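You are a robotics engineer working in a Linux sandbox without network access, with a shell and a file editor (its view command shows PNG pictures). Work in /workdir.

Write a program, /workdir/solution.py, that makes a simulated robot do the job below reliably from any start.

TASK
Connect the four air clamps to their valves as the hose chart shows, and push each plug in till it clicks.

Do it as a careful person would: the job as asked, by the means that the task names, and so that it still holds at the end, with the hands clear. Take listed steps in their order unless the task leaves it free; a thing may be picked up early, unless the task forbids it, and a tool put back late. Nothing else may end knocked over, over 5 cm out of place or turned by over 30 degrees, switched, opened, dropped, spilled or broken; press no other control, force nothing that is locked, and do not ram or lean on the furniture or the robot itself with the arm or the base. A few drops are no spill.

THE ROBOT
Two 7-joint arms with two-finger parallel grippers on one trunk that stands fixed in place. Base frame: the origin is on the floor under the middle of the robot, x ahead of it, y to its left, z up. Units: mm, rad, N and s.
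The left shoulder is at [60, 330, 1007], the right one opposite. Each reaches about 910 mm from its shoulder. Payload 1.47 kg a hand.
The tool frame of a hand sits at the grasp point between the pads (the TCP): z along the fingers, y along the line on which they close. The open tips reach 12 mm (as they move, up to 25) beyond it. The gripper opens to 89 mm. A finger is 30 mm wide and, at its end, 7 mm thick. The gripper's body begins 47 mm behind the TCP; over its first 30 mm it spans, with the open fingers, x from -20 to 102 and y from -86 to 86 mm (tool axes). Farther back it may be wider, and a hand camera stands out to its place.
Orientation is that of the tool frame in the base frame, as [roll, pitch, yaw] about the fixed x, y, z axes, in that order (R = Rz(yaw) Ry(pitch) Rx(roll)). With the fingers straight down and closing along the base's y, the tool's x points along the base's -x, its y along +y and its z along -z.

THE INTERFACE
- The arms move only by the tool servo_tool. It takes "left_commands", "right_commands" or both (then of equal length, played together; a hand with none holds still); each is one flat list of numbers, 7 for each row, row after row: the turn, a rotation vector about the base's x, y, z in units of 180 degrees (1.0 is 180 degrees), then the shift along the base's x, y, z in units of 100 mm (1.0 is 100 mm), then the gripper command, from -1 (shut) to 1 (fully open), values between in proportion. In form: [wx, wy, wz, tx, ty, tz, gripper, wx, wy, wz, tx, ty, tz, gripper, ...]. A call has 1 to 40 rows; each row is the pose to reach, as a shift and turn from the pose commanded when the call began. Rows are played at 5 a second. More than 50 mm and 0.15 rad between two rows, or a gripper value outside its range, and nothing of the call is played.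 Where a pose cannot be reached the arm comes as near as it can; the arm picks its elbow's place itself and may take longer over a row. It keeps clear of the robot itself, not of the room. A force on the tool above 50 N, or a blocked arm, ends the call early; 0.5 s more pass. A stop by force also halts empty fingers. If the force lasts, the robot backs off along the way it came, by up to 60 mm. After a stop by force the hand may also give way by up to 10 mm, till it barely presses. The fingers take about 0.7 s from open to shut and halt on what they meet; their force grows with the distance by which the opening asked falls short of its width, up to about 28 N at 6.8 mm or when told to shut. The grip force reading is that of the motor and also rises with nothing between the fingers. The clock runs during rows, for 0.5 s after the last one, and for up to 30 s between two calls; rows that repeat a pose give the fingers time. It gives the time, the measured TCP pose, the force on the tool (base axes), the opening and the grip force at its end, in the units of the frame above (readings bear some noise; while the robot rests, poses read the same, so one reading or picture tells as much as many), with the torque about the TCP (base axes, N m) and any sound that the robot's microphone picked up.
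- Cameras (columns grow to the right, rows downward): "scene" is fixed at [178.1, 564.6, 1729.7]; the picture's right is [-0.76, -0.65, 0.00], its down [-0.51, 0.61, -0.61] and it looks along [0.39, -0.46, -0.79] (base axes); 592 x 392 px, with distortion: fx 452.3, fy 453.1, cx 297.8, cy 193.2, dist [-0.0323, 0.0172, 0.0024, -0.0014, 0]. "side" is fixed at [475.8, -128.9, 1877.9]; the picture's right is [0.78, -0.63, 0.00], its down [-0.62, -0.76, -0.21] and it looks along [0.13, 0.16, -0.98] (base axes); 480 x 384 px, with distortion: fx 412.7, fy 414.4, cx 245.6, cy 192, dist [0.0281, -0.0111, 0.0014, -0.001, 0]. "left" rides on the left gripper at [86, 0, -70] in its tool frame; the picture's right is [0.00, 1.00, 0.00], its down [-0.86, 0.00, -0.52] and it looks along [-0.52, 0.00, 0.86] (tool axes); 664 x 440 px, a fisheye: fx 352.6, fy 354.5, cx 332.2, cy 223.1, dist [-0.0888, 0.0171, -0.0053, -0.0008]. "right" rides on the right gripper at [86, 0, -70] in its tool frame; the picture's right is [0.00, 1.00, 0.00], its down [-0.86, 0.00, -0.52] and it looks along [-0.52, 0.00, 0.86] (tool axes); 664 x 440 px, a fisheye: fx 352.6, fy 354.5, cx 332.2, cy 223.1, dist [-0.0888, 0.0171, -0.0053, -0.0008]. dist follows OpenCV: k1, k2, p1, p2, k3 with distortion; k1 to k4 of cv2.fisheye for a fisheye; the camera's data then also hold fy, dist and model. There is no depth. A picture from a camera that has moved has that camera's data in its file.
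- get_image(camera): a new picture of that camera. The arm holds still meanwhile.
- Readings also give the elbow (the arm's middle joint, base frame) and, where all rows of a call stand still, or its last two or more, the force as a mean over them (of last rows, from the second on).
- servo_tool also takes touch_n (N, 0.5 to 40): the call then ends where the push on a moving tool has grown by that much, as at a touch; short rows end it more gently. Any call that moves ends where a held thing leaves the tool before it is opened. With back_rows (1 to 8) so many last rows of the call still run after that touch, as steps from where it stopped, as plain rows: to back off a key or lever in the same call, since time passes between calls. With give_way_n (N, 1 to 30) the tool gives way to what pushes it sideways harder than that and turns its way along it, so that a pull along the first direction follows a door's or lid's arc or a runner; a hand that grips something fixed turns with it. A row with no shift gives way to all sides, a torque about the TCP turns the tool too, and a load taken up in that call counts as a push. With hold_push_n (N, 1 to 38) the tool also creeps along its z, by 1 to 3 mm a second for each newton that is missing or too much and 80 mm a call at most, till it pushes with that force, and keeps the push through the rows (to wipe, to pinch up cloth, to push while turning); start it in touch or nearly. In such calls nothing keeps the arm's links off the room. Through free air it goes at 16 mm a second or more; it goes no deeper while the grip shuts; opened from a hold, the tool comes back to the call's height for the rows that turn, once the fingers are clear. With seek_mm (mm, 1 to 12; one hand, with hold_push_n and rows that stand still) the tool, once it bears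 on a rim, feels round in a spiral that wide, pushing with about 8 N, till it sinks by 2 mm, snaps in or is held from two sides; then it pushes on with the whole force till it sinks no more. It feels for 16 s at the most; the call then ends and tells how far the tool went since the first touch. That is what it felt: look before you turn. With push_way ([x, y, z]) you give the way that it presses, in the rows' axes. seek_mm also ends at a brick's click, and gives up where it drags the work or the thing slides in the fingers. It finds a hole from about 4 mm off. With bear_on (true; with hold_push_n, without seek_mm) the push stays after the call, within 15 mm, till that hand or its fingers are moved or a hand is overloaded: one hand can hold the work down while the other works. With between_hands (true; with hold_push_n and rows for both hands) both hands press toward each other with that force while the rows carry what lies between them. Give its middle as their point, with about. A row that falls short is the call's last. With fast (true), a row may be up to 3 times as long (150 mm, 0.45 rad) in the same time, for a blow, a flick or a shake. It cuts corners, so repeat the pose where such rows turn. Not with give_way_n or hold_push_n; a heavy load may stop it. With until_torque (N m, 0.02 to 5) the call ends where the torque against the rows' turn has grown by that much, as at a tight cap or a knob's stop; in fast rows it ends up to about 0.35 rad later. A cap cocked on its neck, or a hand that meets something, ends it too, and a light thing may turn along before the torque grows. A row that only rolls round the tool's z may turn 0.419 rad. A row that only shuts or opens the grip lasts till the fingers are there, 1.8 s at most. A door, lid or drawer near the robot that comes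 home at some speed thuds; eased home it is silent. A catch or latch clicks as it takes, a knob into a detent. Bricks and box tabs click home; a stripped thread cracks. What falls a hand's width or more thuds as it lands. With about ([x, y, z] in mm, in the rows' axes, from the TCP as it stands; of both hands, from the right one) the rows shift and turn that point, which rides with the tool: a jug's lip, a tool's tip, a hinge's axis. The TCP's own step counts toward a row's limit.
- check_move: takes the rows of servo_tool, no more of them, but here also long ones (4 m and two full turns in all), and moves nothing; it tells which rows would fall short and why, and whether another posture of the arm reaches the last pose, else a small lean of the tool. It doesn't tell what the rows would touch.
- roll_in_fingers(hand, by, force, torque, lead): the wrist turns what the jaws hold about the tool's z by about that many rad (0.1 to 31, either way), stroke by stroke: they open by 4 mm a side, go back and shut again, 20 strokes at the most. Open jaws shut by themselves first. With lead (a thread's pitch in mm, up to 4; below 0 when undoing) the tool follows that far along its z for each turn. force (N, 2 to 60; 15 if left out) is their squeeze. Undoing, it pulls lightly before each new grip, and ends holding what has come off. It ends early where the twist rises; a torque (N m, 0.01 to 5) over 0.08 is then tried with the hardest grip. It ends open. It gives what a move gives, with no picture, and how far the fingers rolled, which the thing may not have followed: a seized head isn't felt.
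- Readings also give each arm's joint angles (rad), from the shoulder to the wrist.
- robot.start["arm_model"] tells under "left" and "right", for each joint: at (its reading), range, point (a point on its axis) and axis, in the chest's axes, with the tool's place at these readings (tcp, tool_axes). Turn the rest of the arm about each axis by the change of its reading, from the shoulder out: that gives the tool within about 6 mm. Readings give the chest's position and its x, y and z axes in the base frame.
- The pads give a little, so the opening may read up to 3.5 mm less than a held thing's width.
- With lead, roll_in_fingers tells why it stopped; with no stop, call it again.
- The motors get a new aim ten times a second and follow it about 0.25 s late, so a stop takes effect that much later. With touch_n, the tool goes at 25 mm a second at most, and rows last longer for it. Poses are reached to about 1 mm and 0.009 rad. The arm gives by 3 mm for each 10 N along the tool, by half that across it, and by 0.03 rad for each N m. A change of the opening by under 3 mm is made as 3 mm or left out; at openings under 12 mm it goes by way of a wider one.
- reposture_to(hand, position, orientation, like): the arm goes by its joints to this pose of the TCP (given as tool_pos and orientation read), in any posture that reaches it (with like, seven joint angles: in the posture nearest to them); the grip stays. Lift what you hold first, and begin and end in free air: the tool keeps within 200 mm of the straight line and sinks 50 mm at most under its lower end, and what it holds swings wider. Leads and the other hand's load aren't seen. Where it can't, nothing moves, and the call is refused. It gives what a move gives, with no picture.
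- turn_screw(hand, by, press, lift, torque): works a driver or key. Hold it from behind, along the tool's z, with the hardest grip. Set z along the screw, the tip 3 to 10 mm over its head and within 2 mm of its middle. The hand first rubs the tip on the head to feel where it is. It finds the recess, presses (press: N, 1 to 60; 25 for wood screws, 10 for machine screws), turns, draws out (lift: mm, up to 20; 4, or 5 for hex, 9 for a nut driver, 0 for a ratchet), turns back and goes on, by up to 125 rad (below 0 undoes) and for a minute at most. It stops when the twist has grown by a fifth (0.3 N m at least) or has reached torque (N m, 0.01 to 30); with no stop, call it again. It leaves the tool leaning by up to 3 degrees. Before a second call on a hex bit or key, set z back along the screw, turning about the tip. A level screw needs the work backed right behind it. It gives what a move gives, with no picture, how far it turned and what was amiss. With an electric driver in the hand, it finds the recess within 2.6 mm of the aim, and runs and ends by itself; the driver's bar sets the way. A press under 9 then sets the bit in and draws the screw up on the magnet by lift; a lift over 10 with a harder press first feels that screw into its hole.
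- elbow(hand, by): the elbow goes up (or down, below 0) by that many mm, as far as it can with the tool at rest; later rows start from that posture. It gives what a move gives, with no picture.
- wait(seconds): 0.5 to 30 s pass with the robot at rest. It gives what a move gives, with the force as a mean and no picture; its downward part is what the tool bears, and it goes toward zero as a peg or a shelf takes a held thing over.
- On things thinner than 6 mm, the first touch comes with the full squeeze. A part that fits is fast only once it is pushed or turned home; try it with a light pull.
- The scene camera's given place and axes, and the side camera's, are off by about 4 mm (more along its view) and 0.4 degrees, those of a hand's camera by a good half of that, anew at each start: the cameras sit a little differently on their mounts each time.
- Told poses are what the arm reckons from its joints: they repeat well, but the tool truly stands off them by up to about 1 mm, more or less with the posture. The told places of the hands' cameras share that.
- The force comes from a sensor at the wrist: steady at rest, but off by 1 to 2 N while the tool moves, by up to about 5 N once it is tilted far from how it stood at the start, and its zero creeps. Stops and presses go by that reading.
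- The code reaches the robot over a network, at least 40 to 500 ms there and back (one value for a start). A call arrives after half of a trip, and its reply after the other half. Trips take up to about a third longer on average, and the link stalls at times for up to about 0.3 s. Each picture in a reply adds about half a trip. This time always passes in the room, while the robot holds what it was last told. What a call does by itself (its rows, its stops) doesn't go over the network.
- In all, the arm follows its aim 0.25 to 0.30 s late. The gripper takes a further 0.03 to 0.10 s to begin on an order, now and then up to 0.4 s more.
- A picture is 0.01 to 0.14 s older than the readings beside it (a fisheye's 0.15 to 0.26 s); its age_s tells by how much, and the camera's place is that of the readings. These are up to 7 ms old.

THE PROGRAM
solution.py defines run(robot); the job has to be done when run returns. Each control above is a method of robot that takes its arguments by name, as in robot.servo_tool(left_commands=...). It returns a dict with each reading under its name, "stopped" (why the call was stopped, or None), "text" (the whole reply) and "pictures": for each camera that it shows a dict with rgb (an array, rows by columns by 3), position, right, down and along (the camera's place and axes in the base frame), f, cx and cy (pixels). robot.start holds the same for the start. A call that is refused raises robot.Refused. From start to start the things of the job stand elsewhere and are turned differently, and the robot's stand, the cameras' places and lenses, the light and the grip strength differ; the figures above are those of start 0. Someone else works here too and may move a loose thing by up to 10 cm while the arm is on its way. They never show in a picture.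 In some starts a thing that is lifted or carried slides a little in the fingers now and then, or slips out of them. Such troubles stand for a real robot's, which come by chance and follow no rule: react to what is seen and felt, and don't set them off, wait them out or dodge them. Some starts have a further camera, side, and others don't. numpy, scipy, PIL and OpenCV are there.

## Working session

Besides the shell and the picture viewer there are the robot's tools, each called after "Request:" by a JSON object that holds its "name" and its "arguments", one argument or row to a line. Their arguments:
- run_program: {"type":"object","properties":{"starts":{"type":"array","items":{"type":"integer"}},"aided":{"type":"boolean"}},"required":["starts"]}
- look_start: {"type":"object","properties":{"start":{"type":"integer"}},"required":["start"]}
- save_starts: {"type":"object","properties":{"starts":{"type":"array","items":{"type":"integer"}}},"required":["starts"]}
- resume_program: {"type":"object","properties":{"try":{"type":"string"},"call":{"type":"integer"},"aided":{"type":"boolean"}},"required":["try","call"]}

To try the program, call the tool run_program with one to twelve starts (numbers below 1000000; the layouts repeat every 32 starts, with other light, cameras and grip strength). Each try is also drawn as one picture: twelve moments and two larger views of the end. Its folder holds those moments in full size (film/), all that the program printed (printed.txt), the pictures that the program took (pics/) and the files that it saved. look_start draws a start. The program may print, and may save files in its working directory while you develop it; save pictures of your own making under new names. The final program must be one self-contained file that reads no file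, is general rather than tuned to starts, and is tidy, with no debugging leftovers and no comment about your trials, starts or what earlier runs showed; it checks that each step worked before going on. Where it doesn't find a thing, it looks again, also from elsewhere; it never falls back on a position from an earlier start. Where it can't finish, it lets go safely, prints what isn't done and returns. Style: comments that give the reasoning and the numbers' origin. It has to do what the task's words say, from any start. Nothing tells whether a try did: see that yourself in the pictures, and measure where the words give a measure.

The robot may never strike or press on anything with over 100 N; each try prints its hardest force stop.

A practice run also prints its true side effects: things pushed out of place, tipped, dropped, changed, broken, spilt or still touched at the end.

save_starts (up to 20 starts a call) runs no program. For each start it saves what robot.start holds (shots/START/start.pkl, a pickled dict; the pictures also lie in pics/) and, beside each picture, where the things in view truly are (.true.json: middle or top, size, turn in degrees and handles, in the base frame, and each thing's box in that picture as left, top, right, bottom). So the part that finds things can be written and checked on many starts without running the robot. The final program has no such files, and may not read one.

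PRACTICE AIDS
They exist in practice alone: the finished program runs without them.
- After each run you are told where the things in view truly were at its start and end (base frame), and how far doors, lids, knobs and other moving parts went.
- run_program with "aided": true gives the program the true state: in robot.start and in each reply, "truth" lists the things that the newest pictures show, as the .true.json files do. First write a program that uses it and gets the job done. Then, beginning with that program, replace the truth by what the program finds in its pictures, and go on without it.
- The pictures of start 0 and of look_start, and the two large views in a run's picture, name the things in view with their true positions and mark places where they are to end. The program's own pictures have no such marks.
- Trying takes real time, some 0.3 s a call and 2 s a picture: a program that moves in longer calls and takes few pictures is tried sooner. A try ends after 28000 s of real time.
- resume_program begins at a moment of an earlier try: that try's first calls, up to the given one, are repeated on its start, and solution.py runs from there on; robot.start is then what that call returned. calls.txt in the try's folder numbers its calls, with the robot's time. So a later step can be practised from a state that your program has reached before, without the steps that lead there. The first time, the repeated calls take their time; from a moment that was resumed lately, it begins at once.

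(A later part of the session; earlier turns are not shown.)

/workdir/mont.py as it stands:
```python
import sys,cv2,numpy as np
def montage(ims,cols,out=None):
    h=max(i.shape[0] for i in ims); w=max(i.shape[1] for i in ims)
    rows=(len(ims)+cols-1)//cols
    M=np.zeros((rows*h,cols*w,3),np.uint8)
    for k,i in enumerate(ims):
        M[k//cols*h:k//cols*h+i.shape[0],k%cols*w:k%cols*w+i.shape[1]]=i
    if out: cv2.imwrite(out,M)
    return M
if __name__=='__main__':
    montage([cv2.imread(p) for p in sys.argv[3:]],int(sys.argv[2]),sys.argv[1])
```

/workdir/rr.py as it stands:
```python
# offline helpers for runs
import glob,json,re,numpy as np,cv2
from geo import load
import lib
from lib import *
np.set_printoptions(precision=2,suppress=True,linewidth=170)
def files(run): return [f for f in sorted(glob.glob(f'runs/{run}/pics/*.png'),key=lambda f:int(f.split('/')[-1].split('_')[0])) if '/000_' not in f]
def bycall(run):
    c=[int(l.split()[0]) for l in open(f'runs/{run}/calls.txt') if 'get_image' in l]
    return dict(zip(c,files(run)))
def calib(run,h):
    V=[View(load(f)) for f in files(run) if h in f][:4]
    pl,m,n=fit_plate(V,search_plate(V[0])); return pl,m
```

Request:
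{"name": "run_program", "arguments": {
  "starts": [0,1,2,4,6,8]
}}

```text
start 0: the program ran to its end; ended at 2116 s after 1401 calls; force stops 0; side effects: none; picture: runs/016_start0/film.png
truly, at the start (base frame, mm): blue hose middle [618.0, 442.0, 743.0]; blue hose plug middle [582.0, 342.0, 746.0], turned 105.0 degrees; blue hose plug middle [548.0, 360.0, 746.0], turned 52.0 degrees; yellow hose middle [549.0, -259.0, 743.0]; yellow hose plug middle [571.0, -154.0, 746.0], turned 88.0 degrees; yellow hose plug middle [533.0, -153.0, 746.0], turned 88.0 degrees; blue hose middle [664.0, -245.0, 743.0]; blue hose plug middle [660.0, -138.0, 746.0], turned 102.0 degrees; blue hose plug middle [623.0, -146.0, 746.0], turned 102.0 degrees; yellow hose middle [721.0, 461.0, 744.0]; yellow hose plug middle [724.0, 357.0, 746.0], turned -84.0 degrees; yellow hose plug middle [683.0, 364.0, 746.0], turned -109.0 degrees; blue hose middle [836.0, 311.0, 743.0]; blue hose plug middle [817.0, 205.0, 746.0], turned 3.0 degrees; blue hose plug middle [781.0, 219.0, 746.0], turned 41.0 degrees; yellow hose middle [833.0, -189.0, 743.0]
truly, at the end (base frame, mm): blue hose middle [700.0, 145.0, 812.0]; blue hose plug middle [625.0, 218.0, 806.0], turned -177.0 degrees; blue hose plug middle [712.0, 58.0, 806.0], turned 128.0 degrees; yellow hose middle [695.0, 12.0, 812.0]; yellow hose plug middle [624.0, -58.0, 807.0], turned -15.0 degrees; yellow hose plug middle [712.0, 102.0, 806.0], turned 51.0 degrees; blue hose middle [680.0, 40.0, 832.0]; blue hose plug middle [624.0, -22.0, 807.0], turned -12.0 degrees; blue hose plug middle [712.0, 138.0, 807.0], turned 49.0 degrees; yellow hose middle [682.0, 95.0, 812.0]; yellow hose plug middle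 [712.0, 21.0, 806.0], turned 9.0 degrees; yellow hose plug middle [625.0, 182.0, 806.0], turned -25.0 degrees; blue hose middle [675.0, 220.0, 834.0]; blue hose plug middle [625.0, 138.0, 806.0], turned -10.0 degrees; blue hose plug middle [712.0, 218.0, 806.0], turned -146.0 degrees; yellow hose middle [715.0, -18.0, 814.0]
trying again: the plug did not go in
end t=2115 real=2416 calls=1401

start 1: the program ran to its end; ended at 1462 s after 1005 calls; force stops 0; side effects: none; picture: runs/016_start1/film.png
truly, at the start (base frame, mm): blue hose middle [573.0, 264.0, 743.0]; blue hose plug middle [569.0, 157.0, 746.0], turned 78.0 degrees; blue hose plug middle [532.0, 165.0, 746.0], turned 78.0 degrees; yellow hose middle [608.0, -430.0, 743.0]; yellow hose plug middle [610.0, -323.0, 746.0], turned 99.0 degrees; yellow hose plug middle [572.0, -329.0, 746.0], turned 99.0 degrees; blue hose middle [730.0, -320.0, 746.0]; blue hose plug middle [806.0, -245.0, 746.0], turned 47.0 degrees; blue hose plug middle [768.0, -242.0, 746.0], turned 160.0 degrees; yellow hose middle [696.0, 273.0, 743.0]; yellow hose plug middle [699.0, 166.0, 746.0], turned 81.0 degrees; yellow hose plug middle [661.0, 172.0, 746.0], turned 81.0 degrees; blue hose middle [761.0, 257.0, 743.0]; blue hose plug middle [770.0, 150.0, 746.0], turned 85.0 degrees; blue hose plug middle [732.0, 153.0, 746.0], turned 84.0 degrees; yellow hose middle [745.0, -435.0, 743.0]
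truly, at the end (base frame, mm): blue hose middle [754.0, 148.0, 777.0]; blue hose plug middle [712.0, 68.0, 806.0], turned 155.0 degrees; blue hose plug middle [693.0, 295.0, 746.0], turned 28.0 degrees; yellow hose middle [687.0, -132.0, 825.0]; yellow hose plug middle [625.0, -208.0, 806.0], turned -6.0 degrees; yellow hose plug middle [712.0, -48.0, 806.0], turned 51.0 degrees; blue hose middle [707.0, -125.0, 822.0]; blue hose plug middle [712.0, -12.0, 806.0], turned -34.0 degrees; blue hose plug middle [625.0, -172.0, 806.0], turned 24.0 degrees; yellow hose middle [708.0, -23.0, 816.0]; yellow hose plug middle [712.0, -128.0, 806.0], turned -86.0 degrees; yellow hose plug middle [625.0, 32.0, 806.0], turned -173.0 degrees; blue hose middle [711.0, 11.0, 819.0]; blue hose plug middle [712.0, -92.0, 807.0], turned -105.0 degrees; blue hose plug middle [625.0, 68.0, 807.0], turned -171.0 degrees; yellow hose middle [741.0, -435.0, 743.0]
end t=1462 real=1532 calls=1005

start 2: the program ran to its end; ended at 1744 s after 1251 calls; force stops 0; side effects: none; picture: runs/016_start2/film.png
truly, at the start (base frame, mm): blue hose middle [591.0, 296.0, 743.0]; blue hose plug middle [580.0, 192.0, 746.0], turned -107.0 degrees; blue hose plug middle [557.0, 194.0, 746.0], turned 36.0 degrees; yellow hose middle [593.0, -431.0, 743.0]; yellow hose plug middle [595.0, -324.0, 746.0], turned 88.0 degrees; yellow hose plug middle [560.0, -329.0, 746.0], turned 84.0 degrees; blue hose middle [641.0, -443.0, 744.0]; blue hose plug middle [692.0, -353.0, 746.0], turned 161.0 degrees; blue hose plug middle [661.0, -334.0, 746.0], turned 163.0 degrees; yellow hose middle [625.0, 258.0, 744.0]; yellow hose plug middle [672.0, 161.0, 746.0], turned 170.0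 degrees; yellow hose plug middle [634.0, 153.0, 746.0], turned -170.0 degrees; blue hose middle [781.0, 166.0, 744.0]; blue hose plug middle [834.0, 77.0, 746.0], turned 88.0 degrees; blue hose plug middle [799.0, 61.0, 746.0], turned 141.0 degrees; yellow hose middle [740.0, -390.0, 743.0]
truly, at the end (base frame, mm): blue hose middle [699.0, -3.0, 817.0]; blue hose plug middle [712.0, -92.0, 806.0], turned -49.0 degrees; blue hose plug middle [624.0, 68.0, 807.0], turned 36.0 degrees; yellow hose middle [678.0, -130.0, 821.0]; yellow hose plug middle [624.0, -208.0, 806.0], turned -7.0 degrees; yellow hose plug middle [712.0, -48.0, 806.0], turned 47.0 degrees; blue hose middle [706.0, -114.0, 808.0]; blue hose plug middle [712.0, -12.0, 806.0], turned -35.0 degrees; blue hose plug middle [625.0, -172.0, 806.0], turned -14.0 degrees; yellow hose middle [712.0, -15.0, 821.0]; yellow hose plug middle [712.0, -128.0, 806.0], turned -112.0 degrees; yellow hose plug middle [625.0, 32.0, 806.0], turned -146.0 degrees; blue hose middle [727.0, 12.0, 849.0]; blue hose plug middle [625.0, -12.0, 806.0], turned -145.0 degrees; blue hose plug middle [712.0, 68.0, 806.0], turned -164.0 degrees; yellow hose middle [722.0, -157.0, 855.0]
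trying again: the fingers shut to 0.0 mm, which is not the plug alone
trying again: the left arm fell short of a pose (None)
end t=1744 real=1864 calls=1251

start 4: the program ran to its end; ended at 2203 s after 1194 calls; force stops 0; side effects: none; picture: runs/016_start4/film.png
truly, at the start (base frame, mm): blue hose middle [637.0, 323.0, 744.0]; blue hose plug middle [627.0, 216.0, 746.0], turned -116.0 degrees; blue hose plug middle [590.0, 225.0, 746.0], turned 157.0 degrees; yellow hose middle [628.0, -360.0, 743.0]; yellow hose plug middle [620.0, -254.0, 746.0], turned 104.0 degrees; yellow hose plug middle [583.0, -263.0, 746.0], turned 104.0 degrees; blue hose middle [779.0, -241.0, 746.0]; blue hose plug middle [820.0, -144.0, 746.0], turned 98.0 degrees; blue hose plug middle [783.0, -135.0, 746.0], turned 74.0 degrees; yellow hose middle [663.0, 328.0, 743.0]; yellow hose plug middle [705.0, 227.0, 746.0], turned 26.0 degrees; yellow hose plug middle [667.0, 223.0, 746.0], turned 24.0 degrees; blue hose middle [768.0, 326.0, 743.0]; blue hose plug middle [780.0, 220.0, 746.0], turned 86.0 degrees; blue hose plug middle [742.0, 222.0, 746.0], turned 86.0 degrees; yellow hose middle [741.0, -407.0, 743.0]
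truly, at the end (base frame, mm): blue hose middle [666.0, 68.0, 862.0]; blue hose plug middle [625.0, 38.0, 806.0], turned 66.0 degrees; blue hose plug middle [712.0, 118.0, 806.0], turned 93.0 degrees; yellow hose middle [688.0, -92.0, 827.0]; yellow hose plug middle [624.0, -159.0, 807.0], turned -15.0 degrees; yellow hose plug middle [712.0, 1.0, 806.0], turned 52.0 degrees; blue hose middle [684.0, -56.0, 822.0]; blue hose plug middle [624.0, -122.0, 806.0], turned -34.0 degrees; blue hose plug middle [712.0, 38.0, 806.0], turned 46.0 degrees; yellow hose middle [705.0, 30.0, 827.0]; yellow hose plug middle [712.0, -78.0, 807.0], turned -113.0 degrees; yellow hose plug middle [625.0, 81.0, 807.0], turned -147.0 degrees; blue hose middle [719.0, 61.0, 824.0]; blue hose plug middle [712.0, -42.0, 806.0], turned -105.0 degrees; blue hose plug middle [626.0, 118.0, 807.0], turned -165.0 degrees; yellow hose middle [721.0, -106.0, 839.0]
trying again: the fingers shut to 7.0 mm, which is not the plug alone
trying again: the left arm fell short of a pose (None)
trying again: the fingers shut to 0.0 mm, which is not one hose
trying again: the fingers shut to 0.0 mm, which is not one hose
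end t=2203 real=2440 calls=1194

start 6: the program ran to its end; ended at 2286 s after 1416 calls; force stops 0; side effects: none; picture: runs/016_start6/film.png
truly, at the start (base frame, mm): blue hose middle [580.0, 416.0, 743.0]; blue hose plug middle [607.0, 312.0, 746.0], turned 94.0 degrees; blue hose plug middle [569.0, 309.0, 746.0], turned 94.0 degrees; yellow hose middle [614.0, -338.0, 744.0]; yellow hose plug middle [598.0, -235.0, 746.0], turned -166.0 degrees; yellow hose plug middle [562.0, -242.0, 746.0], turned 175.0 degrees; blue hose middle [674.0, -369.0, 745.0]; blue hose plug middle [688.0, -261.0, 746.0], turned -46.0 degrees; blue hose plug middle [666.0, -268.0, 746.0], turned -88.0 degrees; yellow hose middle [698.0, 351.0, 743.0]; yellow hose plug middle [694.0, 244.0, 746.0], turned 77.0 degrees; yellow hose plug middle [657.0, 252.0, 746.0], turned 77.0 degrees; blue hose middle [865.0, 275.0, 743.0]; blue hose plug middle [850.0, 169.0, 746.0], turned 141.0 degrees; blue hose plug middle [814.0, 180.0, 746.0], turned 145.0 degrees; yellow hose middle [713.0, -357.0, 744.0]
truly, at the end (base frame, mm): blue hose middle [708.0, 94.0, 811.0]; blue hose plug middle [626.0, 168.0, 807.0], turned -177.0 degrees; blue hose plug middle [712.0, 8.0, 807.0], turned 130.0 degrees; yellow hose middle [712.0, -58.0, 833.0]; yellow hose plug middle [712.0, 52.0, 806.0], turned -94.0 degrees; yellow hose plug middle [625.0, -108.0, 806.0], turned -5.0 degrees; blue hose middle [603.0, -319.0, 743.0]; blue hose plug middle [687.0, -247.0, 746.0], turned 26.0 degrees; blue hose plug middle [668.0, -243.0, 746.0], turned 3.0 degrees; yellow hose middle [709.0, 77.0, 817.0]; yellow hose plug middle [712.0, -28.0, 807.0], turned -108.0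 degrees; yellow hose plug middle [625.0, 132.0, 807.0], turned -164.0 degrees; blue hose middle [704.0, 157.0, 819.0]; blue hose plug middle [625.0, 88.0, 806.0], turned -48.0 degrees; blue hose plug middle [712.0, 168.0, 807.0], turned -143.0 degrees; yellow hose middle [706.0, -357.0, 743.0]
trying again: the fingers shut to 2.9 mm, which is not the plug alone
trying again: the fingers shut to 0.0 mm, which is not one hose
trying again: the left arm fell short of a pose (stopped in row 3 (left hand): the held thing left the tool; the commanded pose is now the measured one)
trying again: the fingers shut to 0.0 mm, which is not the plug alone
end t=2286 real=3431 calls=1416

start 8: the program ran to its end; ended at 1226 s after 744 calls; force stops 0; side effects: none; picture: runs/016_start8/film.png
truly, at the start (base frame, mm): blue hose middle [580.0, 370.0, 743.0]; blue hose plug middle [576.0, 263.0, 746.0], turned 85.0 degrees; blue hose plug middle [543.0, 271.0, 746.0], turned 76.0 degrees; yellow hose middle [487.0, -331.0, 741.0]; yellow hose plug middle [561.0, -253.0, 746.0], turned -26.0 degrees; yellow hose plug middle [529.0, -233.0, 746.0], turned -42.0 degrees; blue hose middle [605.0, -298.0, 743.0]; blue hose plug middle [624.0, -193.0, 746.0], turned 90.0 degrees; blue hose plug middle [586.0, -193.0, 746.0], turned 90.0 degrees; yellow hose middle [680.0, 393.0, 744.0]; yellow hose plug middle [701.0, 290.0, 746.0], turned -74.0 degrees; yellow hose plug middle [666.0, 291.0, 746.0], turned -120.0 degrees; blue hose middle [833.0, 289.0, 746.0]; blue hose plug middle [836.0, 182.0, 746.0], turned 92.0 degrees; blue hose plug middle [798.0, 190.0, 746.0], turned 73.0 degrees; yellow hose middle [774.0, -311.0, 744.0]
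truly, at the end (base frame, mm): blue hose middle [697.0, 96.0, 814.0]; blue hose plug middle [624.0, 168.0, 807.0], turned -168.0 degrees; blue hose plug middle [712.0, 8.0, 806.0], turned 135.0 degrees; yellow hose middle [709.0, -58.0, 824.0]; yellow hose plug middle [712.0, 52.0, 806.0], turned -96.0 degrees; yellow hose plug middle [625.0, -108.0, 806.0], turned -4.0 degrees; blue hose middle [679.0, 8.0, 813.0]; blue hose plug middle [624.0, -72.0, 806.0], turned -6.0 degrees; blue hose plug middle [712.0, 88.0, 806.0], turned 50.0 degrees; yellow hose middle [705.0, 66.0, 818.0]; yellow hose plug middle [712.0, -29.0, 807.0], turned -47.0 degrees; yellow hose plug middle [625.0, 132.0, 806.0], turned 10.0 degrees; blue hose middle [707.0, 130.0, 812.0]; blue hose plug middle [698.0, 219.0, 754.0], turned 175.0 degrees; blue hose plug middle [719.0, 210.0, 755.0], turned 178.0 degrees; yellow hose middle [774.0, -311.0, 744.0]
trying again: a plug is out of reach
trying again: no hose was found
trying again: a plug is out of reach
trying again: a plug is out of reach
trying again: no hose was found
trying again: a plug is out of reach
trying again: a plug is out of reach
trying again: no hose was found
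end t=1226 real=1196 calls=744
```

```bash
cd /workdir && for s in 0 1 2 4 6 8; do echo "== $s"; python3 lg.py 016_start$s | cut -c1-170; done
```

```text
== 0

  59 #43 B r -0.9/-22.9 -4.2/10 b(661,-148,104|0.89) C4b@-87+
 124 #88 F r b(650,-213,-115|0.81) V2b- TOW
 157 #105 F r t1 0.1/-21.9 -6.5/6 rg 1/6 -1.7/10.1 b(664,-253,-94|0.85) V2b+
 256 #170 B r 0.3/-21.8 -2.9/10.2 y(570,-164,90|0.78) C4y@-87+
 319 #213 F r y(642,-238,-117|0.79) V2y- TOW
 352 #230 F r 0.3/-21.8 -5.4/6.3 rg 1/6 -2/10.2 y(667,-287,-99|0.78) V2y+
 453 #294 B l -1.5/-22.9 -1.2/6.7 rg 2.3/7.3 -1.9/9.5 y(688,372,-116|0.70) C1y@87+
 539 #353 F l c0.26 t9 -1.4/-22.8 -6.5/5 rg -2.9/2.1 -2/5.1 rg -2/3.1 0.1/3.3 NOTHOME [pop#429] 7/-13.1 -6.9/2 rg -2.9/2.1 0/7.6 rg -2.4/2.5 0.1/2.5 NOTHOME [pop#502] 8.3
 854 #586 F l 0.8/-21.4 -8/5.5 rg 0.6/5.5 -4.2/6.7 rg 4/9.1 -2.4/9.2 y(631,366,49|0.76) V3y+
 969 #666 B l -1.2/-23.1 -8.2/5.4 rg 0.6/5.5 -2.4/9.3 b(588,351,-121|0.84) C1b@87+
1053 #727 F l -0.2/-23.1 -6.5/5.4 rg 0.1/5 -0.9/9.4 b(651,411,113|0.78) V3b+
1150 #792 B l b(785,227,-109|0.80) V1b@97- b(785,227,-109|0.80) V1b@102- b(785,227,-109|0.80) V1b@107- TOW
1185 #809 B l -1.4/-23.7 -1.4/9 b(653,319,-104|0.80) V1b@97+
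1254 #855 F l b(747,305,97|0.63) C2b- TOW
1281 #872 F l -1.7/-23.4 -1.7/8 rg 3.1/8 -0.2/9 b(660,389,132|0.74) C2b+
1367 #927 B l y(880,360,-70|0.68) V1y@97- y(880,360,-70|0.68) V1y@102- y(880,360,-70|0.68) V1y@107- TOW
1395 #944 B l y(747,336,-105|0.64) V1y@97- y(747,336,-105|0.64) V1y@102- y(747,336,-105|0.64) V1y@107- TOW
1430 #961 B l y(636,344,-125|0.83) V1y@97- y(636,344,-125|0.83) V1y@102- y(636,344,-125|0.83) V1y@107- TOW
1456 #978 B l -1.2/-23.4 -6.5/5.3 rg 0.6/5.6 -1.4/9.5 y(556,343,-123|0.86) V1y@97+
1542 #1041 F l y(780,391,103|0.68) C2y- TOW
1574 #1058 F l 0.3/-21.1 -2.7/8.8 y(711,423,117|0.68) C2y+
1646 #1102 B r y(795,-100,101|0.68) V4y@-92- y(795,-100,101|0.68) V4y@-97- y(795,-100,101|0.68) V4y@-102- TOW
1673 #1119 B r 0/-21.9 0/10.8 y(705,-142,110|0.77) V4y@-92+
1741 #1166 F r fe=None UNPLUG [pop#1171] -0.2/-22.6 -0.5/9.8
1808 #1207 F r 0.3/-21.7 -2.9/9.9 y(612,-292,-126|0.79) C3y+
1885 #1253 B r c0.52 b(738,-292,86|0.70) V4b@-92- b(738,-292,86|0.70) V4b@-97- b(738,-292,86|0.70) V4b@-102- TOW
1912 #1270 B r 0.1/-22.4 -3.2/9.6 b(709,-279,65|0.73) V4b@-92+
1974 #1314 F r b(740,-231,-118|0.70) C3b- TOW
2001 #1331 F r b(712,-256,-107|0.81) C3b- TOW
2034 #1348 F r -1.9/-24 -4.5/7.4 rg 2.8/7.8 -3.7/9.5 b(673,-254,-120|0.87) C3b+ !l=2416 calls=1401
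== 1

  59 #45 B r -1.2/-22.7 -8.2/5.4 rg 0.6/5.5 -2.4/9.4 b(767,-251,83|0.72) C4b@-87+
 137 #105 F r c0.66 b(617,-423,-88|0.85) V2b- TOW
 168 #122 F r c0.65 b(680,-398,-42|0.53) V2b- TOW
 198 #139 F r c0.56 b(665,-410,-53|0.70) V2b- UNPLUG [pop#144] -2/-24.1 -0.7/9.3
 257 #177 F r c0.19 2.3/-19.1 -0.2/9.2 b(651,-421,-80|0.79) V2b+
 328 #224 B r 0.1/-22 -7.7/5.8 rg 0.6/5.5 -0.9/9.7 y(671,-273,100|0.68) C4y@-87+
 407 #283 F r 1.3/-21.1 -7.2/6 rg 1/6 -2.2/9.5 y(670,-385,-110|0.79) V2y+
 503 #350 B l 0.3/-22.6 -6.9/5.8 rg 0.8/5.8 -2.7/9.7 y(663,183,-100|0.77) C1y@87+
 579 #410 F l y(704,192,95|0.63) V3y- TOW
 612 #427 F l -0.2/-21.4 -0.9/10.1 y(669,263,78|0.63) V3y+
 685 #476 B l -0.2/-21.9 -7.4/5.8 rg 0.1/5 -2.2/9.4 b(734,164,-95|0.73) C1b@87+
 764 #537 F l -0.7/-22.6 -2.4/9.3 b(714,304,77|0.61) V3b+
 833 #583 B l y(875,185,-81|0.63) V1y@92- y(875,185,-81|0.63) V1y@97- y(875,185,-81|0.63) V1y@102- TOW
 858 #600 B l 0.6/-20.7 0/11.8 rg 0/5 0/11.1 y(789,182,-74|0.58) V1y@92+
 941 #664 F l y(731,276,101|0.58) C2y- TOW
 973 #681 F l -0.9/-23.1 -0.7/10.1 y(694,267,94|0.62) C2y+
1047 #729 B l -0.7/-22.7 -6.2/4.9 rg -0.5/4.6 -3/9.3 b(572,168,-104|0.80) V1b@92+
1135 #798 F l b(707,253,123|0.72) C2b- TOW
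1163 #815 F l b(734,298,107|0.63) C2b- TOW
1195 #832 F l b(700,284,119|0.62) C2b- UNPLUG [pop#837] 0.8/-21.1 0/13.6 rg -0.2/4.8 -0.7/9.8
1288 #904 F l b(732,240,114|0.64) C2b- TOW
1313 #921 F l b(736,286,107|0.68) C2b- TOW
1345 #938 F l b(700,277,120|0.71) C2b- UNPLUG [pop#943] -0.5/-21.8 0/10.2
1408 #977 F l b(730,231,114|0.66) C2b- TOW
1435 #994 F l b(735,299,103|0.67) C2b- TOW !l=1532 calls=1005
== 2

  54 #45 B r -0.2/-21.9 -4.2/8.8 b(657,-345,73|0.73) C4b@-87+
 112 #88 F r -0.7/-22.7 -0.5/9.1 b(680,-422,-85|0.83) V2b+
 186 #137 B r 1.3/-20.7 -5.9/5.6 rg 0.3/5.3 -2/9.1 y(596,-336,97|0.67) C4y@-87+
 260 #196 F r -1.2/-22.7 -8.4/5.4 rg 0.8/5.8 -1.7/9.9 y(658,-395,-111|0.76) V2y+
 353 #262 B l 0.6/-21.8 -5.4/6.4 rg 1.3/6.3 -2.2/10.5 y(631,163,-75|0.90) C1y@87+
 426 #321 F l c0.21 t18 -7.7/-29.6 -2.4/10 rg !the fingers shut to 0.0 mm, which is not the plug alone
 564 #429 F l fe=None UNPLUG [pop#435] -0.2/-22.6 -2.2/10.9
 618 #466 F l 0.1/-21.9 -5.4/6.2 rg 1.6/6.5 -3.7/10.3 y(677,287,56|0.52) V3y+
 707 #531 B l -1.2/-23 -2/9.7 b(602,345,-153|0.81) C1b@87+
 766 #572 F l b(675,237,108|0.78) V3b- TOW
 797 #589 F l -0.5/-23 -6.5/6.2 rg 0.8/5.8 -1.7/10.1 b(666,296,97|0.71) V3b+
 886 #653 B l c0.20 !the left arm fell short of a pose (None)
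 903 #670 B l y(808,151,-83|0.83) V1y@107- y(808,151,-83|0.83) V1y@112- y(808,151,-83|0.83) V1y@102- TOW
 932 #688 B l 1/-20.7 -7.7/5.9 rg 1.3/6.3 -3/10.8 y(690,188,-89|0.69) V1y@117+
1012 #750 F l y(704,134,121|0.66) C2y- TOW
1035 #767 F l -0.4/-22.8 -1.7/10.1 y(735,271,85|0.71) C2y+
1104 #812 B l c0.66 b(722,175,-55|0.76) V1b@92- b(722,175,-55|0.76) V1b@97- b(722,175,-55|0.76) V1b@102- TOW
1129 #829 B l 0.1/-21.9 -6.7/5.6 rg 0.3/5.3 -3/9.7 b(785,190,-65|0.70) V1b@92+
1206 #891 F l b(755,294,103|0.68) C2b- TOW
1229 #908 F l b(720,259,112|0.69) C2b- TOW
1254 #925 F l b(738,255,107|0.71) C2b- UNPLUG [pop#930] -0.5/-22.4 -1.7/10
1310 #964 F l b(727,341,110|0.63) C2b- TOW
1336 #981 F l -0.9/-23.2 -0.2/10 b(744,301,78|0.66) C2b+
1409 #1029 B r b(820,-297,108|0.64) V4b@-112- b(820,-297,108|0.64) V4b@-117- b(820,-297,108|0.64) V4b@-107- TOW
1442 #1046 B r -0.7/-22.6 -0.5/8.5 rg 3.8/8.8 -0.2/8.8 b(822,-286,57|0.65) V4b@-112+
1519 #1106 F r b(681,-336,-137|0.82) C3b- TOW
1554 #1123 F r 0.3/-22.3 -2/9.1 b(652,-399,-126|0.87) C3b+
1622 #1166 B r 0.6/-21 0/15.3 y(726,-295,88|0.65) V4y@-97+
1682 #1211 F r t2 0.3/-22 -0.9/9.3 y(766,-452,-86|0.54) C3y+ !l=1864 calls=1251
== 4

  70 #43 B r 1.1/-20.9 -3.4/9.2 b(817,-155,74|0.66) C4b@-82+
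 152 #86 F r -0.2/-22.3 -3.7/9 b(682,-309,-105|0.72) V2b+
 245 #134 B r 1.6/-20.6 -6.7/6.1 rg 0.6/5.5 -1.7/9.7 y(623,-265,106|0.82) C4y@-92+
 347 #192 F r -0.4/-22.7 -7.5/6 rg 0.8/5.8 -2/9.4 y(639,-340,-120|0.81) V2y+
 470 #259 B l 0.3/-22 -5.7/6.2 rg 0.8/5.8 -3.2/10.4 y(664,235,-79|0.86) C1y@82+
 570 #317 F l c0.49 y(658,342,85|0.84) V3y- TOW
 610 #334 F l -0.7/-22.3 -6/6.2 rg 0.8/5.7 -4.7/10 y(702,303,74|0.71) V3y+
 735 #400 B l 0.1/-21.4 -6.5/6.2 rg 1/6 -5/6.9 rg 1.6/6.5 -2.2/10.5 b(742,234,-94|0.75) C1b@77+
 858 #473 F l t0 -2.2/-24.4 -7/8.4 rg 3.6/8.5 -2.2/10.2 b(735,352,82|0.76) V3b+
 976 #538 B l 1.3/-21.5 -2.2/9.8 y(804,146,-69|0.53) V1y@92+
1064 #585 F l y(751,213,92|0.64) C2y- TOW
1100 #602 F l 0.1/-21.2 -2.7/9.7 y(733,283,92|0.87) C2y+
1188 #648 B l c0.26 !the fingers shut to 7.0 mm, which is not the plug alone
1222 #669 B l 0.1/-22.2 -5.7/6 rg -5.2/-0.5 1/8.5 rg 0/5 0/8.5 NOTHOME !the left arm fell short of a pose (None) [pop#741]
1362 #750 B l b(792,121,-115|0.75) V1b@97- b(792,121,-115|0.75) V1b@102- b(792,121,-115|0.75) V1b@107- TOW
1398 #768 B l -0.9/-22.6 -5.7/6.1 rg -3.2/1.4 -3.9/8.8 b(726,422,74|0.60) V1b@97+
1515 #830 F l b(725,313,165|0.69) C2b- TOW
1547 #847 F l t21 -2.7/-25.5 -0.4/9.7 b(713,289,56|0.48) C2b+
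1643 #896 B r b(797,-279,88|0.70) V4b@-107- b(797,-279,88|0.70) V4b@-112- b(797,-279,88|0.70) V4b@-117- TOW
1677 #913 B r 0/-22 -8.2/5.2 rg 0.1/5 -2.4/8.7 rg 3.8/8.8 -2.7/9.1 b(672,-277,102|0.74) V4b@-107+
1812 #993 F r b(727,-225,-114|0.65) C3b- TOW !the fingers shut to 0.0 mm, which is not one hose
1842 #1009 F r b(727,-226,-114|0.64) C3b- TOW !the fingers shut to 0.0 mm, which is not one hose
1871 #1026 F r b(728,-225,-114|0.74) C3b- UNPLUG [pop#1032] -0.9/-23.3 -3.2/9.1
1948 #1065 F r -1/-23 -0.5/9.1 b(703,-354,-118|0.71) C3b+
2036 #1108 B r t3 1/-20.4 0/15.5 y(728,-312,89|0.67) V4y@-97+
2118 #1154 F r -0.2/-22.1 -4.5/9.7 y(734,-409,-95|0.69) C3y+ !l=2440 calls=1194
== 6

  65 #43 B r 0.3/-21.9 -4.5/9.4 b(761,-184,80|0.65) C4b@-92+
 134 #88 F r c0.68 b(706,-320,-76|0.83) V2b- TOW
 169 #105 F r c0.40 b(663,-302,-68|0.79) V2b- TOW
 204 #122 F r c0.35 t9 -0.5/-23 -2/9.5 b(623,-310,-88|0.94) V2b+
 289 #174 B r 0.3/-22.5 -6.5/5.4 rg 0.3/5.3 -2.2/9.6 y(565,-252,111|0.86) C4y@-102+
 375 #232 F r c0.42 y(670,-277,-104|0.80) V2y- TOW
 412 #249 F r 0.8/-21.8 -0.7/9.9 y(649,-341,-85|0.59) V2y+
 499 #300 B l -0.7/-23.3 -3.5/10.1 y(658,261,-103|0.43) C1y@87+
 569 #345 F l 0.6/-22 -6.5/10.2 y(695,374,83|0.69) V3y+
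 650 #393 B l -0.5/-23 -6.7/6.1 rg 1/6 -2.4/9.9 b(606,321,-87|0.89) C1b@87+
 738 #452 F l 0.1/-22.1 -5.2/6.5 rg 1.3/6.3 -2.4/10.3 b(646,359,115|0.84) V3b+
 841 #515 B l b(816,189,-106|0.86) V1b@97- b(816,189,-106|0.86) V1b@102- b(816,189,-106|0.86) V1b@107- TOW
 877 #532 B l b(652,283,-123|0.65) V1b@102- b(652,283,-123|0.65) V1b@107- b(652,283,-123|0.65) V1b@112- TOW
 906 #549 B l -2.4/-24.9 -1.2/9.5 b(593,284,-123|0.72) V1b@122+
 980 #595 F l c0.56 b(615,390,130|0.73) C2b- TOW
1017 #612 F l -0.5/-22 -2.2/9.5 b(694,388,122|0.75) C2b+
1095 #655 B l -0.9/-23 0/11.6 rg -0.2/4.8 -3.5/7.2 rg 0/5 -3.5/7.7 NOTHOME [pop#726] 2.1/-12.8 0/9.9 rg !the fingers shut to 2.9 mm, which is not the plug alone
1260 #772 B l y(702,326,131|0.64) V1y@97- y(702,326,131|0.64) V1y@102- y(702,326,131|0.64) V1y@107- TOW
1297 #790 B l t1 -1.4/-24.4 -12.7/-1.2 rg 1.8/6.8 0/12.6 y(654,276,-99|0.60) V1y@97+
1392 #851 F l y(751,238,62|0.82) C2y- TOW !the fingers shut to 0.0 mm, which is not one hose
1417 #867 F l y(751,238,62|0.62) C2y- TOW [left the#871] !the left arm fell short of a pose (stopped in row 3 (le
1438 #880 F l y(750,239,63|0.82) C2y- UNPLUG [pop#886] 0.1/-22.2 -6.2/5.3 rg -2/3.1 -2.7/7.1 rg -0.2/4.8 0.8/6.3 NOTHOME [pop#959] 5.8/-11.8 -3.7/6.9 rg !the fingers shut
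1619 #1008 B l y(752,252,61|0.81) V1y@97- y(752,252,61|0.81) V1y@102- y(752,252,61|0.81) V1y@107- TOW
1654 #1025 B l y(656,289,-120|0.74) V1y@97- y(656,289,-120|0.74) V1y@102- y(656,289,-120|0.74) V1y@107- TOW
1689 #1042 B l -0.2/-22.3 0.1/7.7 rg 1.8/6.8 -1.2/7.5 rg 2.1/7 0.3/8.7 NOTHOME [pop#1128] 2.3/-12.9 -6/5.8 rg 0.3/5.3 -2.7/6.7 rg 3.6/8.5 0.1/10.6 y(607,301,-45|0.78) V1y
1917 #1210 F l y(728,318,157|0.73) C2y- TOW
1953 #1227 F l y(682,334,168|0.82) C2y- TOW
1988 #1244 F l y(685,340,163|0.88) C2y- UNPLUG [pop#1249] 0.1/-21.2 -7.5/6.1 rg 0.1/5.1 -0.7/8.8
2093 #1312 F l y(721,323,148|0.71) C2y- TOW
2121 #1329 F l y(683,337,167|0.83) C2y- TOW
2156 #1346 F l y(683,345,161|0.68) C2y- UNPLUG [pop#1351] 1/-20.9 0/10.7
2228 #1388 F l y(714,325,150|0.78) C2y- TOW
2256 #1405 F l y(681,344,163|0.73) C2y- TOW !l=3431 calls=1416
== 8

  62 #43 B r -0.5/-23.4 -6.5/5.2 rg 0.3/5.3 -0.9/9.3 b(625,-203,91|0.90) C4b@-87+
 153 #103 F r b(655,-255,-119|0.87) V2b- TOW
 190 #120 F r t2 -0.2/-22.8 -7.4/5.4 rg 0.3/5.3 -2.7/8.9 b(668,-303,-93|0.87) V2b+
 298 #186 B r -0.5/-22.3 -7.5/5.2 rg 0.3/5.3 -2.4/9.3 y(524,-242,58|0.74) C4y@-87+
 396 #250 F r y(689,-262,-100|0.81) V2y- TOW
 433 #267 F r 1/-20.9 -1.4/9.2 y(669,-339,-75|0.75) V2y+
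 520 #316 B l 0.1/-22 -7.2/5.3 rg 0.1/5 -2.7/9.4 y(668,301,-101|0.84) C1y@87+
 612 #377 F l -2/-23.4 -4.7/8.9 y(643,323,114|0.71) V3y+
 694 #424 B l t1 -0.7/-22.8 -4.5/9.5 b(577,274,-96|0.84) C1b@92+
 765 #469 F l -2/-24.3 -5.7/7.7 rg 2.5/7.5 -2.2/9.6 b(625,360,121|0.83) V3b+
 872 #533 B l c0.21 0.3/-21.6 -8/5.5 rg -0.2/4.8 -0.9/9.2 y(838,337,-52|0.80) V1y@97+
 969 #595 F l y(709,333,122|0.73) C2y- TOW
1006 #612 F l y(714,359,117|0.74) C2y- TOW
1043 #629 F l -2.4/-24.7 -1.2/8.7 y(680,347,128|0.76) C2y+
1123 #673 B l c0.29 b(697,209,94|0.83) V1b@97- b(697,209,94|0.83) V1b@102- b(697,209,94|0.83) V1b@107- !a plug is out of reach
1136 #682 B l !no hose was found
1151 #692 B l b(695,211,91|0.66) V1b@97- b(695,211,91|0.66) V1b@102- b(695,211,91|0.66) V1b@107- !a plug is out of reach
1165 #702 B l c0.37 b(697,210,93|0.80) V1b@97- b(697,210,93|0.80) V1b@102- b(697,210,93|0.80) V1b@107- !a plug is out of reach
1178 #711 B l !no hose was found
1192 #721 B l b(695,211,92|0.68) V1b@97- b(695,211,92|0.68) V1b@102- b(695,211,92|0.68) V1b@107- !a plug is out of reach
1205 #731 B l c0.32 b(697,210,93|0.79) V1b@97- b(697,210,93|0.79) V1b@102- b(697,210,93|0.79) V1b@107- !a plug is out of reach
1218 #740 B l !no hose was found !l=1196 calls=744
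```

```bash
cd /workdir && python3 - <<'E'
import cv2
from mont import montage
ims=[cv2.imread(f'runs/016_start{s}/m_{c:04d}.jpg') for s,c in ((8,533),(8,673),(1,904),(6,1227))]
ims=[cv2.resize(i,None,fx=.62,fy=.62,interpolation=cv2.INTER_AREA) for i in ims]
montage(ims,2,'v/a.png')
E
```

```text
(no output)
```

View /workdir/v/a.png

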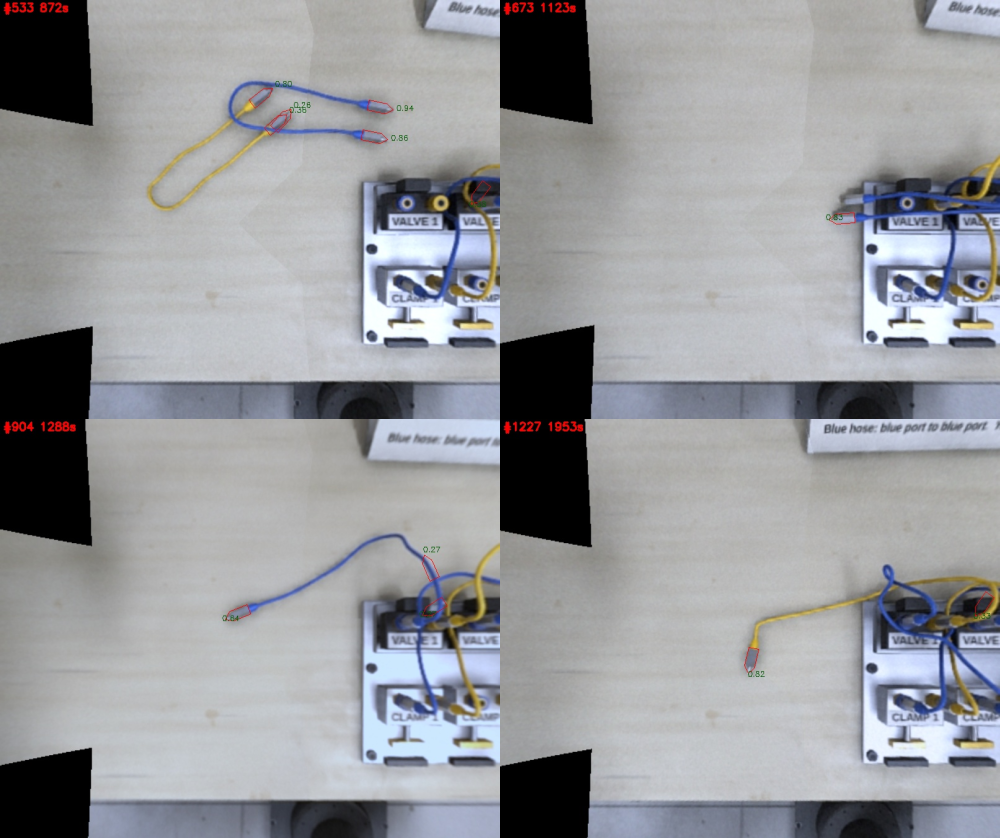

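View /workdir/runs/016_start0/film.png

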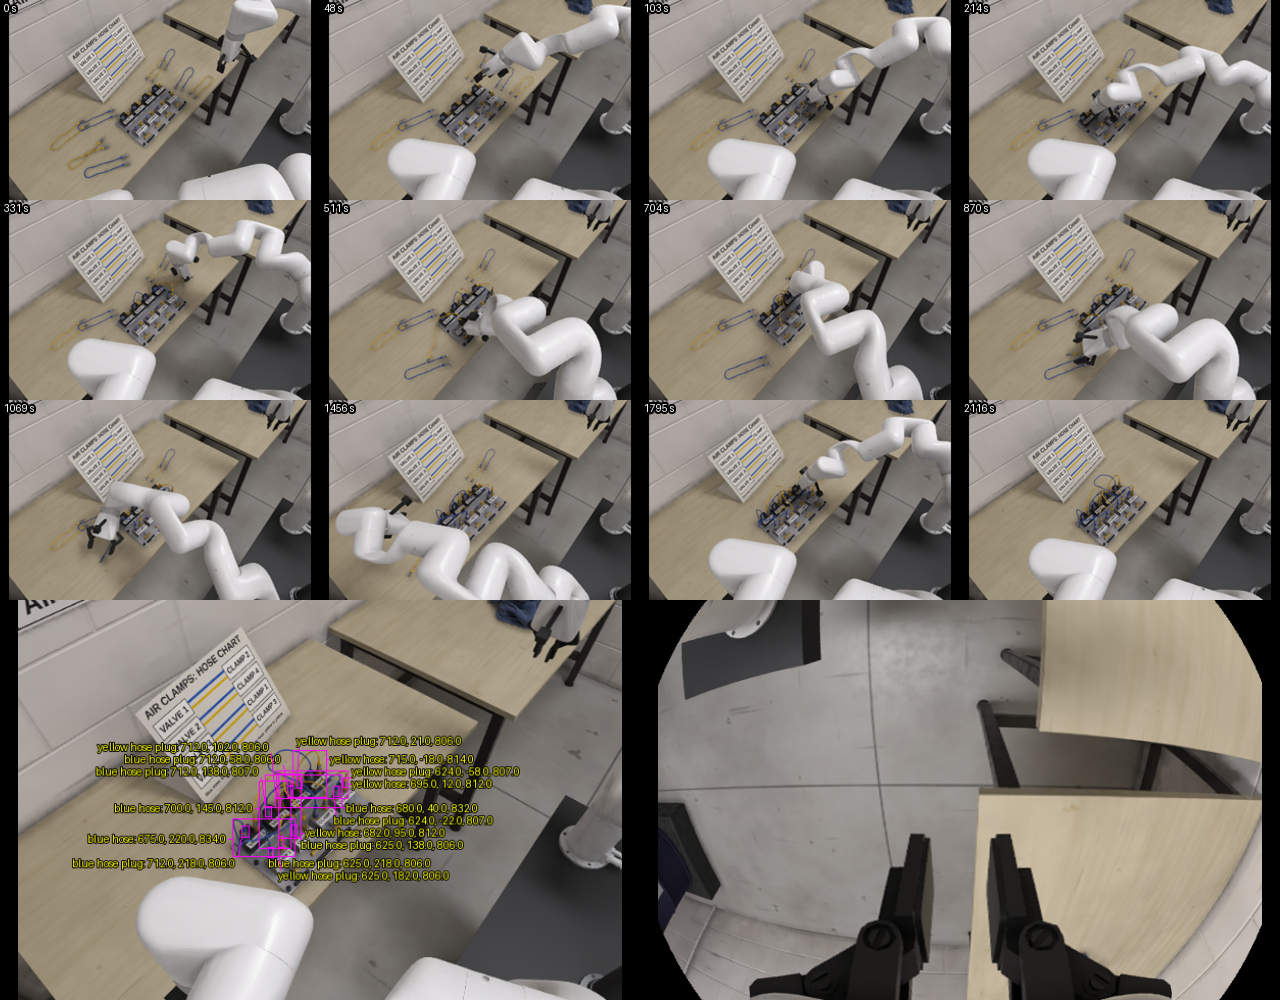

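```bash
cd /workdir && cat > sp.py <<'E'
# sp.py out cols run:c0:c1 ... : crops of the hand camera's pictures between calls
import sys,cv2,numpy as np
from rr import bycall
from mont import montage
ims=[]
for a in sys.argv[3:]:
    run,c0,c1=a.split(':')
    for c,f in bycall(run).items():
        if int(c0)<=c<=int(c1):
            im=cv2.imread(f)[150:350,232:432].copy(); cv2.putText(im,'%s#%d'%(run[9:],c),(3,14),0,.45,(0,0,255),1); ims.append(im)
montage(ims,int(sys.argv[2]),sys.argv[1]); print(len(ims))
E
python3 sp.py v/a.png 6 016_start0:362:428 016_start6:664:726 016_start4:678:741; grep -A12 -m1 '#741 ' runs/016_start4/log.txt | cut -c1-200 | head -5;  grep -B4 -m1 'fell short' runs/016_start2/log.txt | cut -c1-200
```

```text
19
1349.5 #741     servo 2 [697.6 117.8 851.7] F [-0.3  0.3  0.5] w 20.5 q [ 0.4  0.6 -0.1  1.8 -0.4  0.4 -2.3]  pop 
1351.1 #742     servo 3 [696.6 117.3 951.7] F [ 0.1 -0.1  0.1] w 20.5 q [ 0.4  0.4 -0.   1.7 -0.4  0.6 -2.5]   
1353.6 #743     repos 0 [711.5 304.6 972.8] F [-1.4  0.4  1.1] w 20.5 q [ 0.1  0.9 -0.2  0.7  0.   1.7 -1.6]   
1354.8 #744     servo 1 [711.5 303.6 972.8] F [-0.4  0.2  0.5] w 20.5 q [ 0.1  0.9 -0.2  0.7  0.   1.7 -1.6]   
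1356.7 #745     servo 2 [711.5 303.7 972.7] F [-0.4  0.2  0.5] w 89.0 q [ 0.1  0.9 -0.2  0.7  0.   1.7 -1.6]   
 891.0 #658     servo 1 [773.4 176.8 833.3] F [ 0.5  1.7 -0.6] w 88.4 q [-0.1  1.1  0.2  1.1  1.   1.1 -2. ]   
 892.1 #660 plugs (y(809,151,-89|0.96) y(771,150,-91|0.92))
 892.1 #660 < inspect  = y(809,150,-88|0.71)
 893.5 #661     servo 4 [796.5 159.5 806.5] F [ 0.5  1.7 -0.6] w 20.3 q [-0.1  1.5  0.2  0.4  0.9  1.3 -1.8]   SHORT
 893.5 #661 ! pick the left arm fell short of a pose (None)
```

View /workdir/v/a.png

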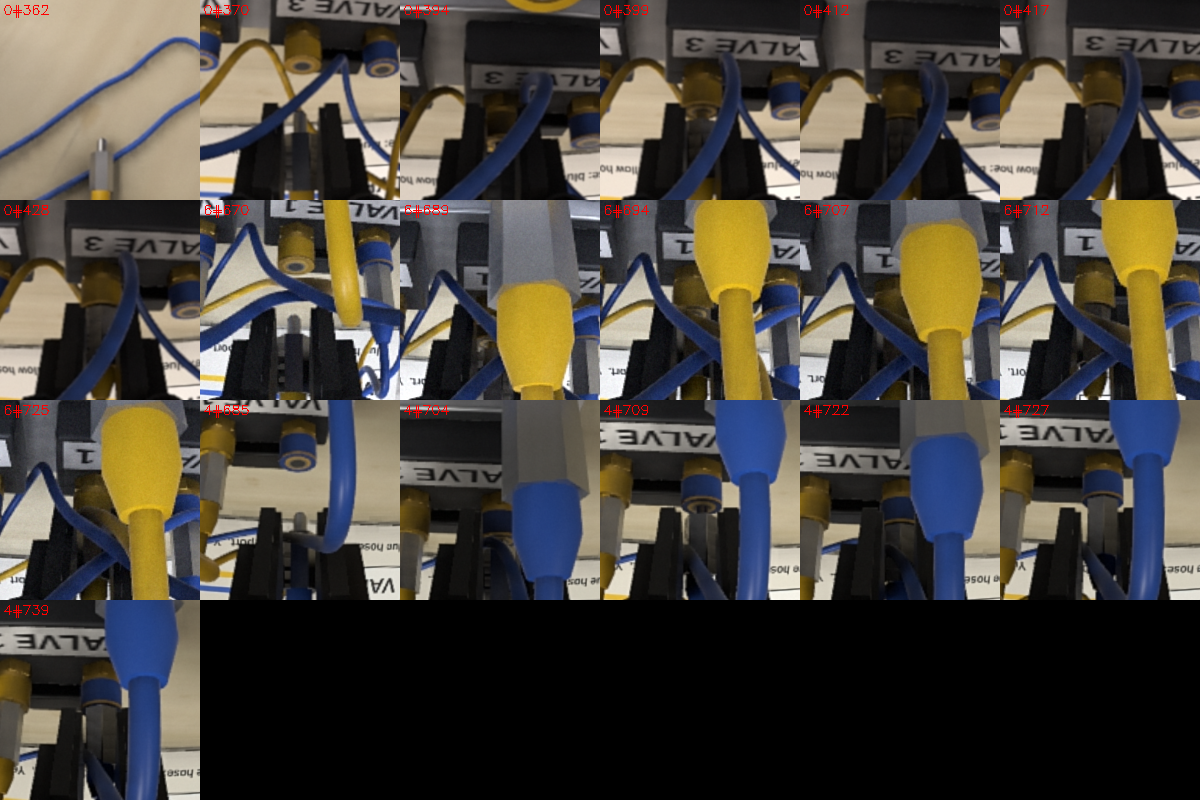

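```bash
cd /workdir && awk '{c=substr($2,2)+0} c>=697 && c<=742' runs/016_start4/log.txt | sed 's/ q \[[^]]*\]//; s/  */ /g' | cut -c1-120 | grep -v plugs
```

```text
1278.5 #697 servo 2 [691.3 116.2 824.3] F [-1.1 0.6 19.5] w 12.8 
1280.0 #698 servo 2 [690.5 116.4 821.8] F [ 0. 0.1 19.1] w 12.8 
1281.4 #699 servo 2 [690. 116. 819.9] F [ 0.3 -0.3 19.3] w 12.8 
1282.9 #700 servo 2 [690.3 116. 818.2] F [-0.1 0. 20.3] w 12.8 
1285.3 #701 servo 7 [690.3 116.3 818.3] F [ 4.7 -1.5 2.7] w 12.8 
1286.6 #702 servo 1 [690.4 116.3 818.4] F [ 1.5 -1.8 1.7] w 12.8 
1288.1 #704 < sight = -5.7/6.0
1288.1 #704 > regrip 
1290.4 #705 servo 2 [689.4 117.5 817.5] F [0.1 0.4 1.4] w 18.9 
1292.3 #706 servo 4 [697.5 117.1 829.2] F [-0.5 -0.6 0.8] w 18.9 
1294.0 #707 servo 2 [697.4 116.6 829.9] F [-0.1 -1.7 1.7] w 12.8 
1294.0 #707 < regrip = [-0.5 -0.6 0.8]
1295.5 #709 < sight = -5.2/-0.5
1297.7 #710 servo 2 [697.1 115.7 830.1] F [-1.6 -1.8 7.4] w 12.8 
1299.1 #711 servo 2 [697.1 115.6 830.1] F [-2.6 -1. 11.8] w 12.5 
1300.6 #712 servo 2 [696.7 115.8 829.7] F [-2.2 -1.1 15. ] w 12.2 
1302.1 #713 servo 2 [696.7 115.8 829.4] F [-2.7 -1. 19.5] w 11.5 
1303.5 #714 servo 2 [696.5 115.8 828.5] F [-4. -0.4 21.3] w 11.5 
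1305.1 #715 servo 2 [696.5 115.8 828.4] F [-3.6 0.1 23.6] w 11.5 
1306.5 #716 servo 2 [696.1 115.6 828. ] F [-3.1 -0.2 25.3] w 11.5 
1308.0 #717 servo 2 [694.7 116.1 822.3] F [-3.5 -1. 22.8] w 11.2 snap 
1309.4 #718 servo 2 [694.6 116. 822.3] F [-2.8 -0.8 24.7] w 11.2 
1312.0 #719 servo 8 [694.5 116.3 822.4] F [ 1.7 -3.3 3.6] w 11.2 
1313.3 #720 servo 1 [694.5 116.3 822.4] F [ 1.3 -3. 2. ] w 11.2 
1314.8 #722 < sight = 1.0/8.5
1314.8 #722 > regrip 
1317.2 #723 servo 2 [693.6 117. 821.4] F [-1. -0.9 1.2] w 18.2 
1319.0 #724 servo 4 [698.2 117.1 829.4] F [-0.7 -1.1 0.8] w 18.9 
1325.3 #725 servo 2 [698.1 116.1 831.7] F [-0.8 -2.8 3.9] w 12.2 
1325.3 #725 < regrip = [-0.7 -1.1 0.8]
1326.8 #727 < sight = 0.0/5.0
1328.9 #728 servo 2 [698.3 116.3 831.7] F [-2. -2.2 8.8] w 12.2 
1330.4 #729 servo 2 [698.1 116.3 831.6] F [-2.9 -1.1 13. ] w 12.2 
1331.8 #730 servo 2 [698.3 116.3 831.5] F [-3.4 -1. 17.2] w 12.2 
1333.3 #731 servo 2 [698.1 116.2 831.1] F [-2.7 -1.1 18.6] w 12.2 
1334.7 #732 servo 2 [698. 116.3 830.5] F [-1.1 -0.7 19.4] w 11.5 
1336.2 #733 servo 2 [698. 116.4 829.8] F [-0.5 -0.5 21.3] w 11.2 
1337.8 #734 servo 2 [698.1 116.5 828.1] F [-0.7 -0.7 22.4] w 11.5 
1339.2 #735 servo 2 [698.1 116.4 827.6] F [-0.4 -0.8 23.8] w 11.5 
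1341.9 #736 servo 8 [698.1 116.5 827.6] F [ 2.5 -3.2 5.1] w 11.2 
1343.3 #737 servo 2 [698. 116.4 827.9] F [ 1.1 -2.8 2.5] w 11.2 
1344.8 #739 < sight = 0.0/8.5
1344.8 #739 < press_home = False
1347.8 #740 servo 6 [694.5 118.5 837.3] F [ 3.9 -3. -14. ] w 12.2 
1347.8 #740 ! bring the left arm fell short of a pose (None)
1347.8 #740 ! begin the left arm fell short of a pose (None)
1347.8 #740 PRINT trying again: the left arm fell short of a pose (None)
1349.5 #741 servo 2 [697.6 117.8 851.7] F [-0.3 0.3 0.5] w 20.5 pop 
1351.1 #742 servo 3 [696.6 117.3 951.7] F [ 0.1 -0.1 0.1] w 20.5 
```

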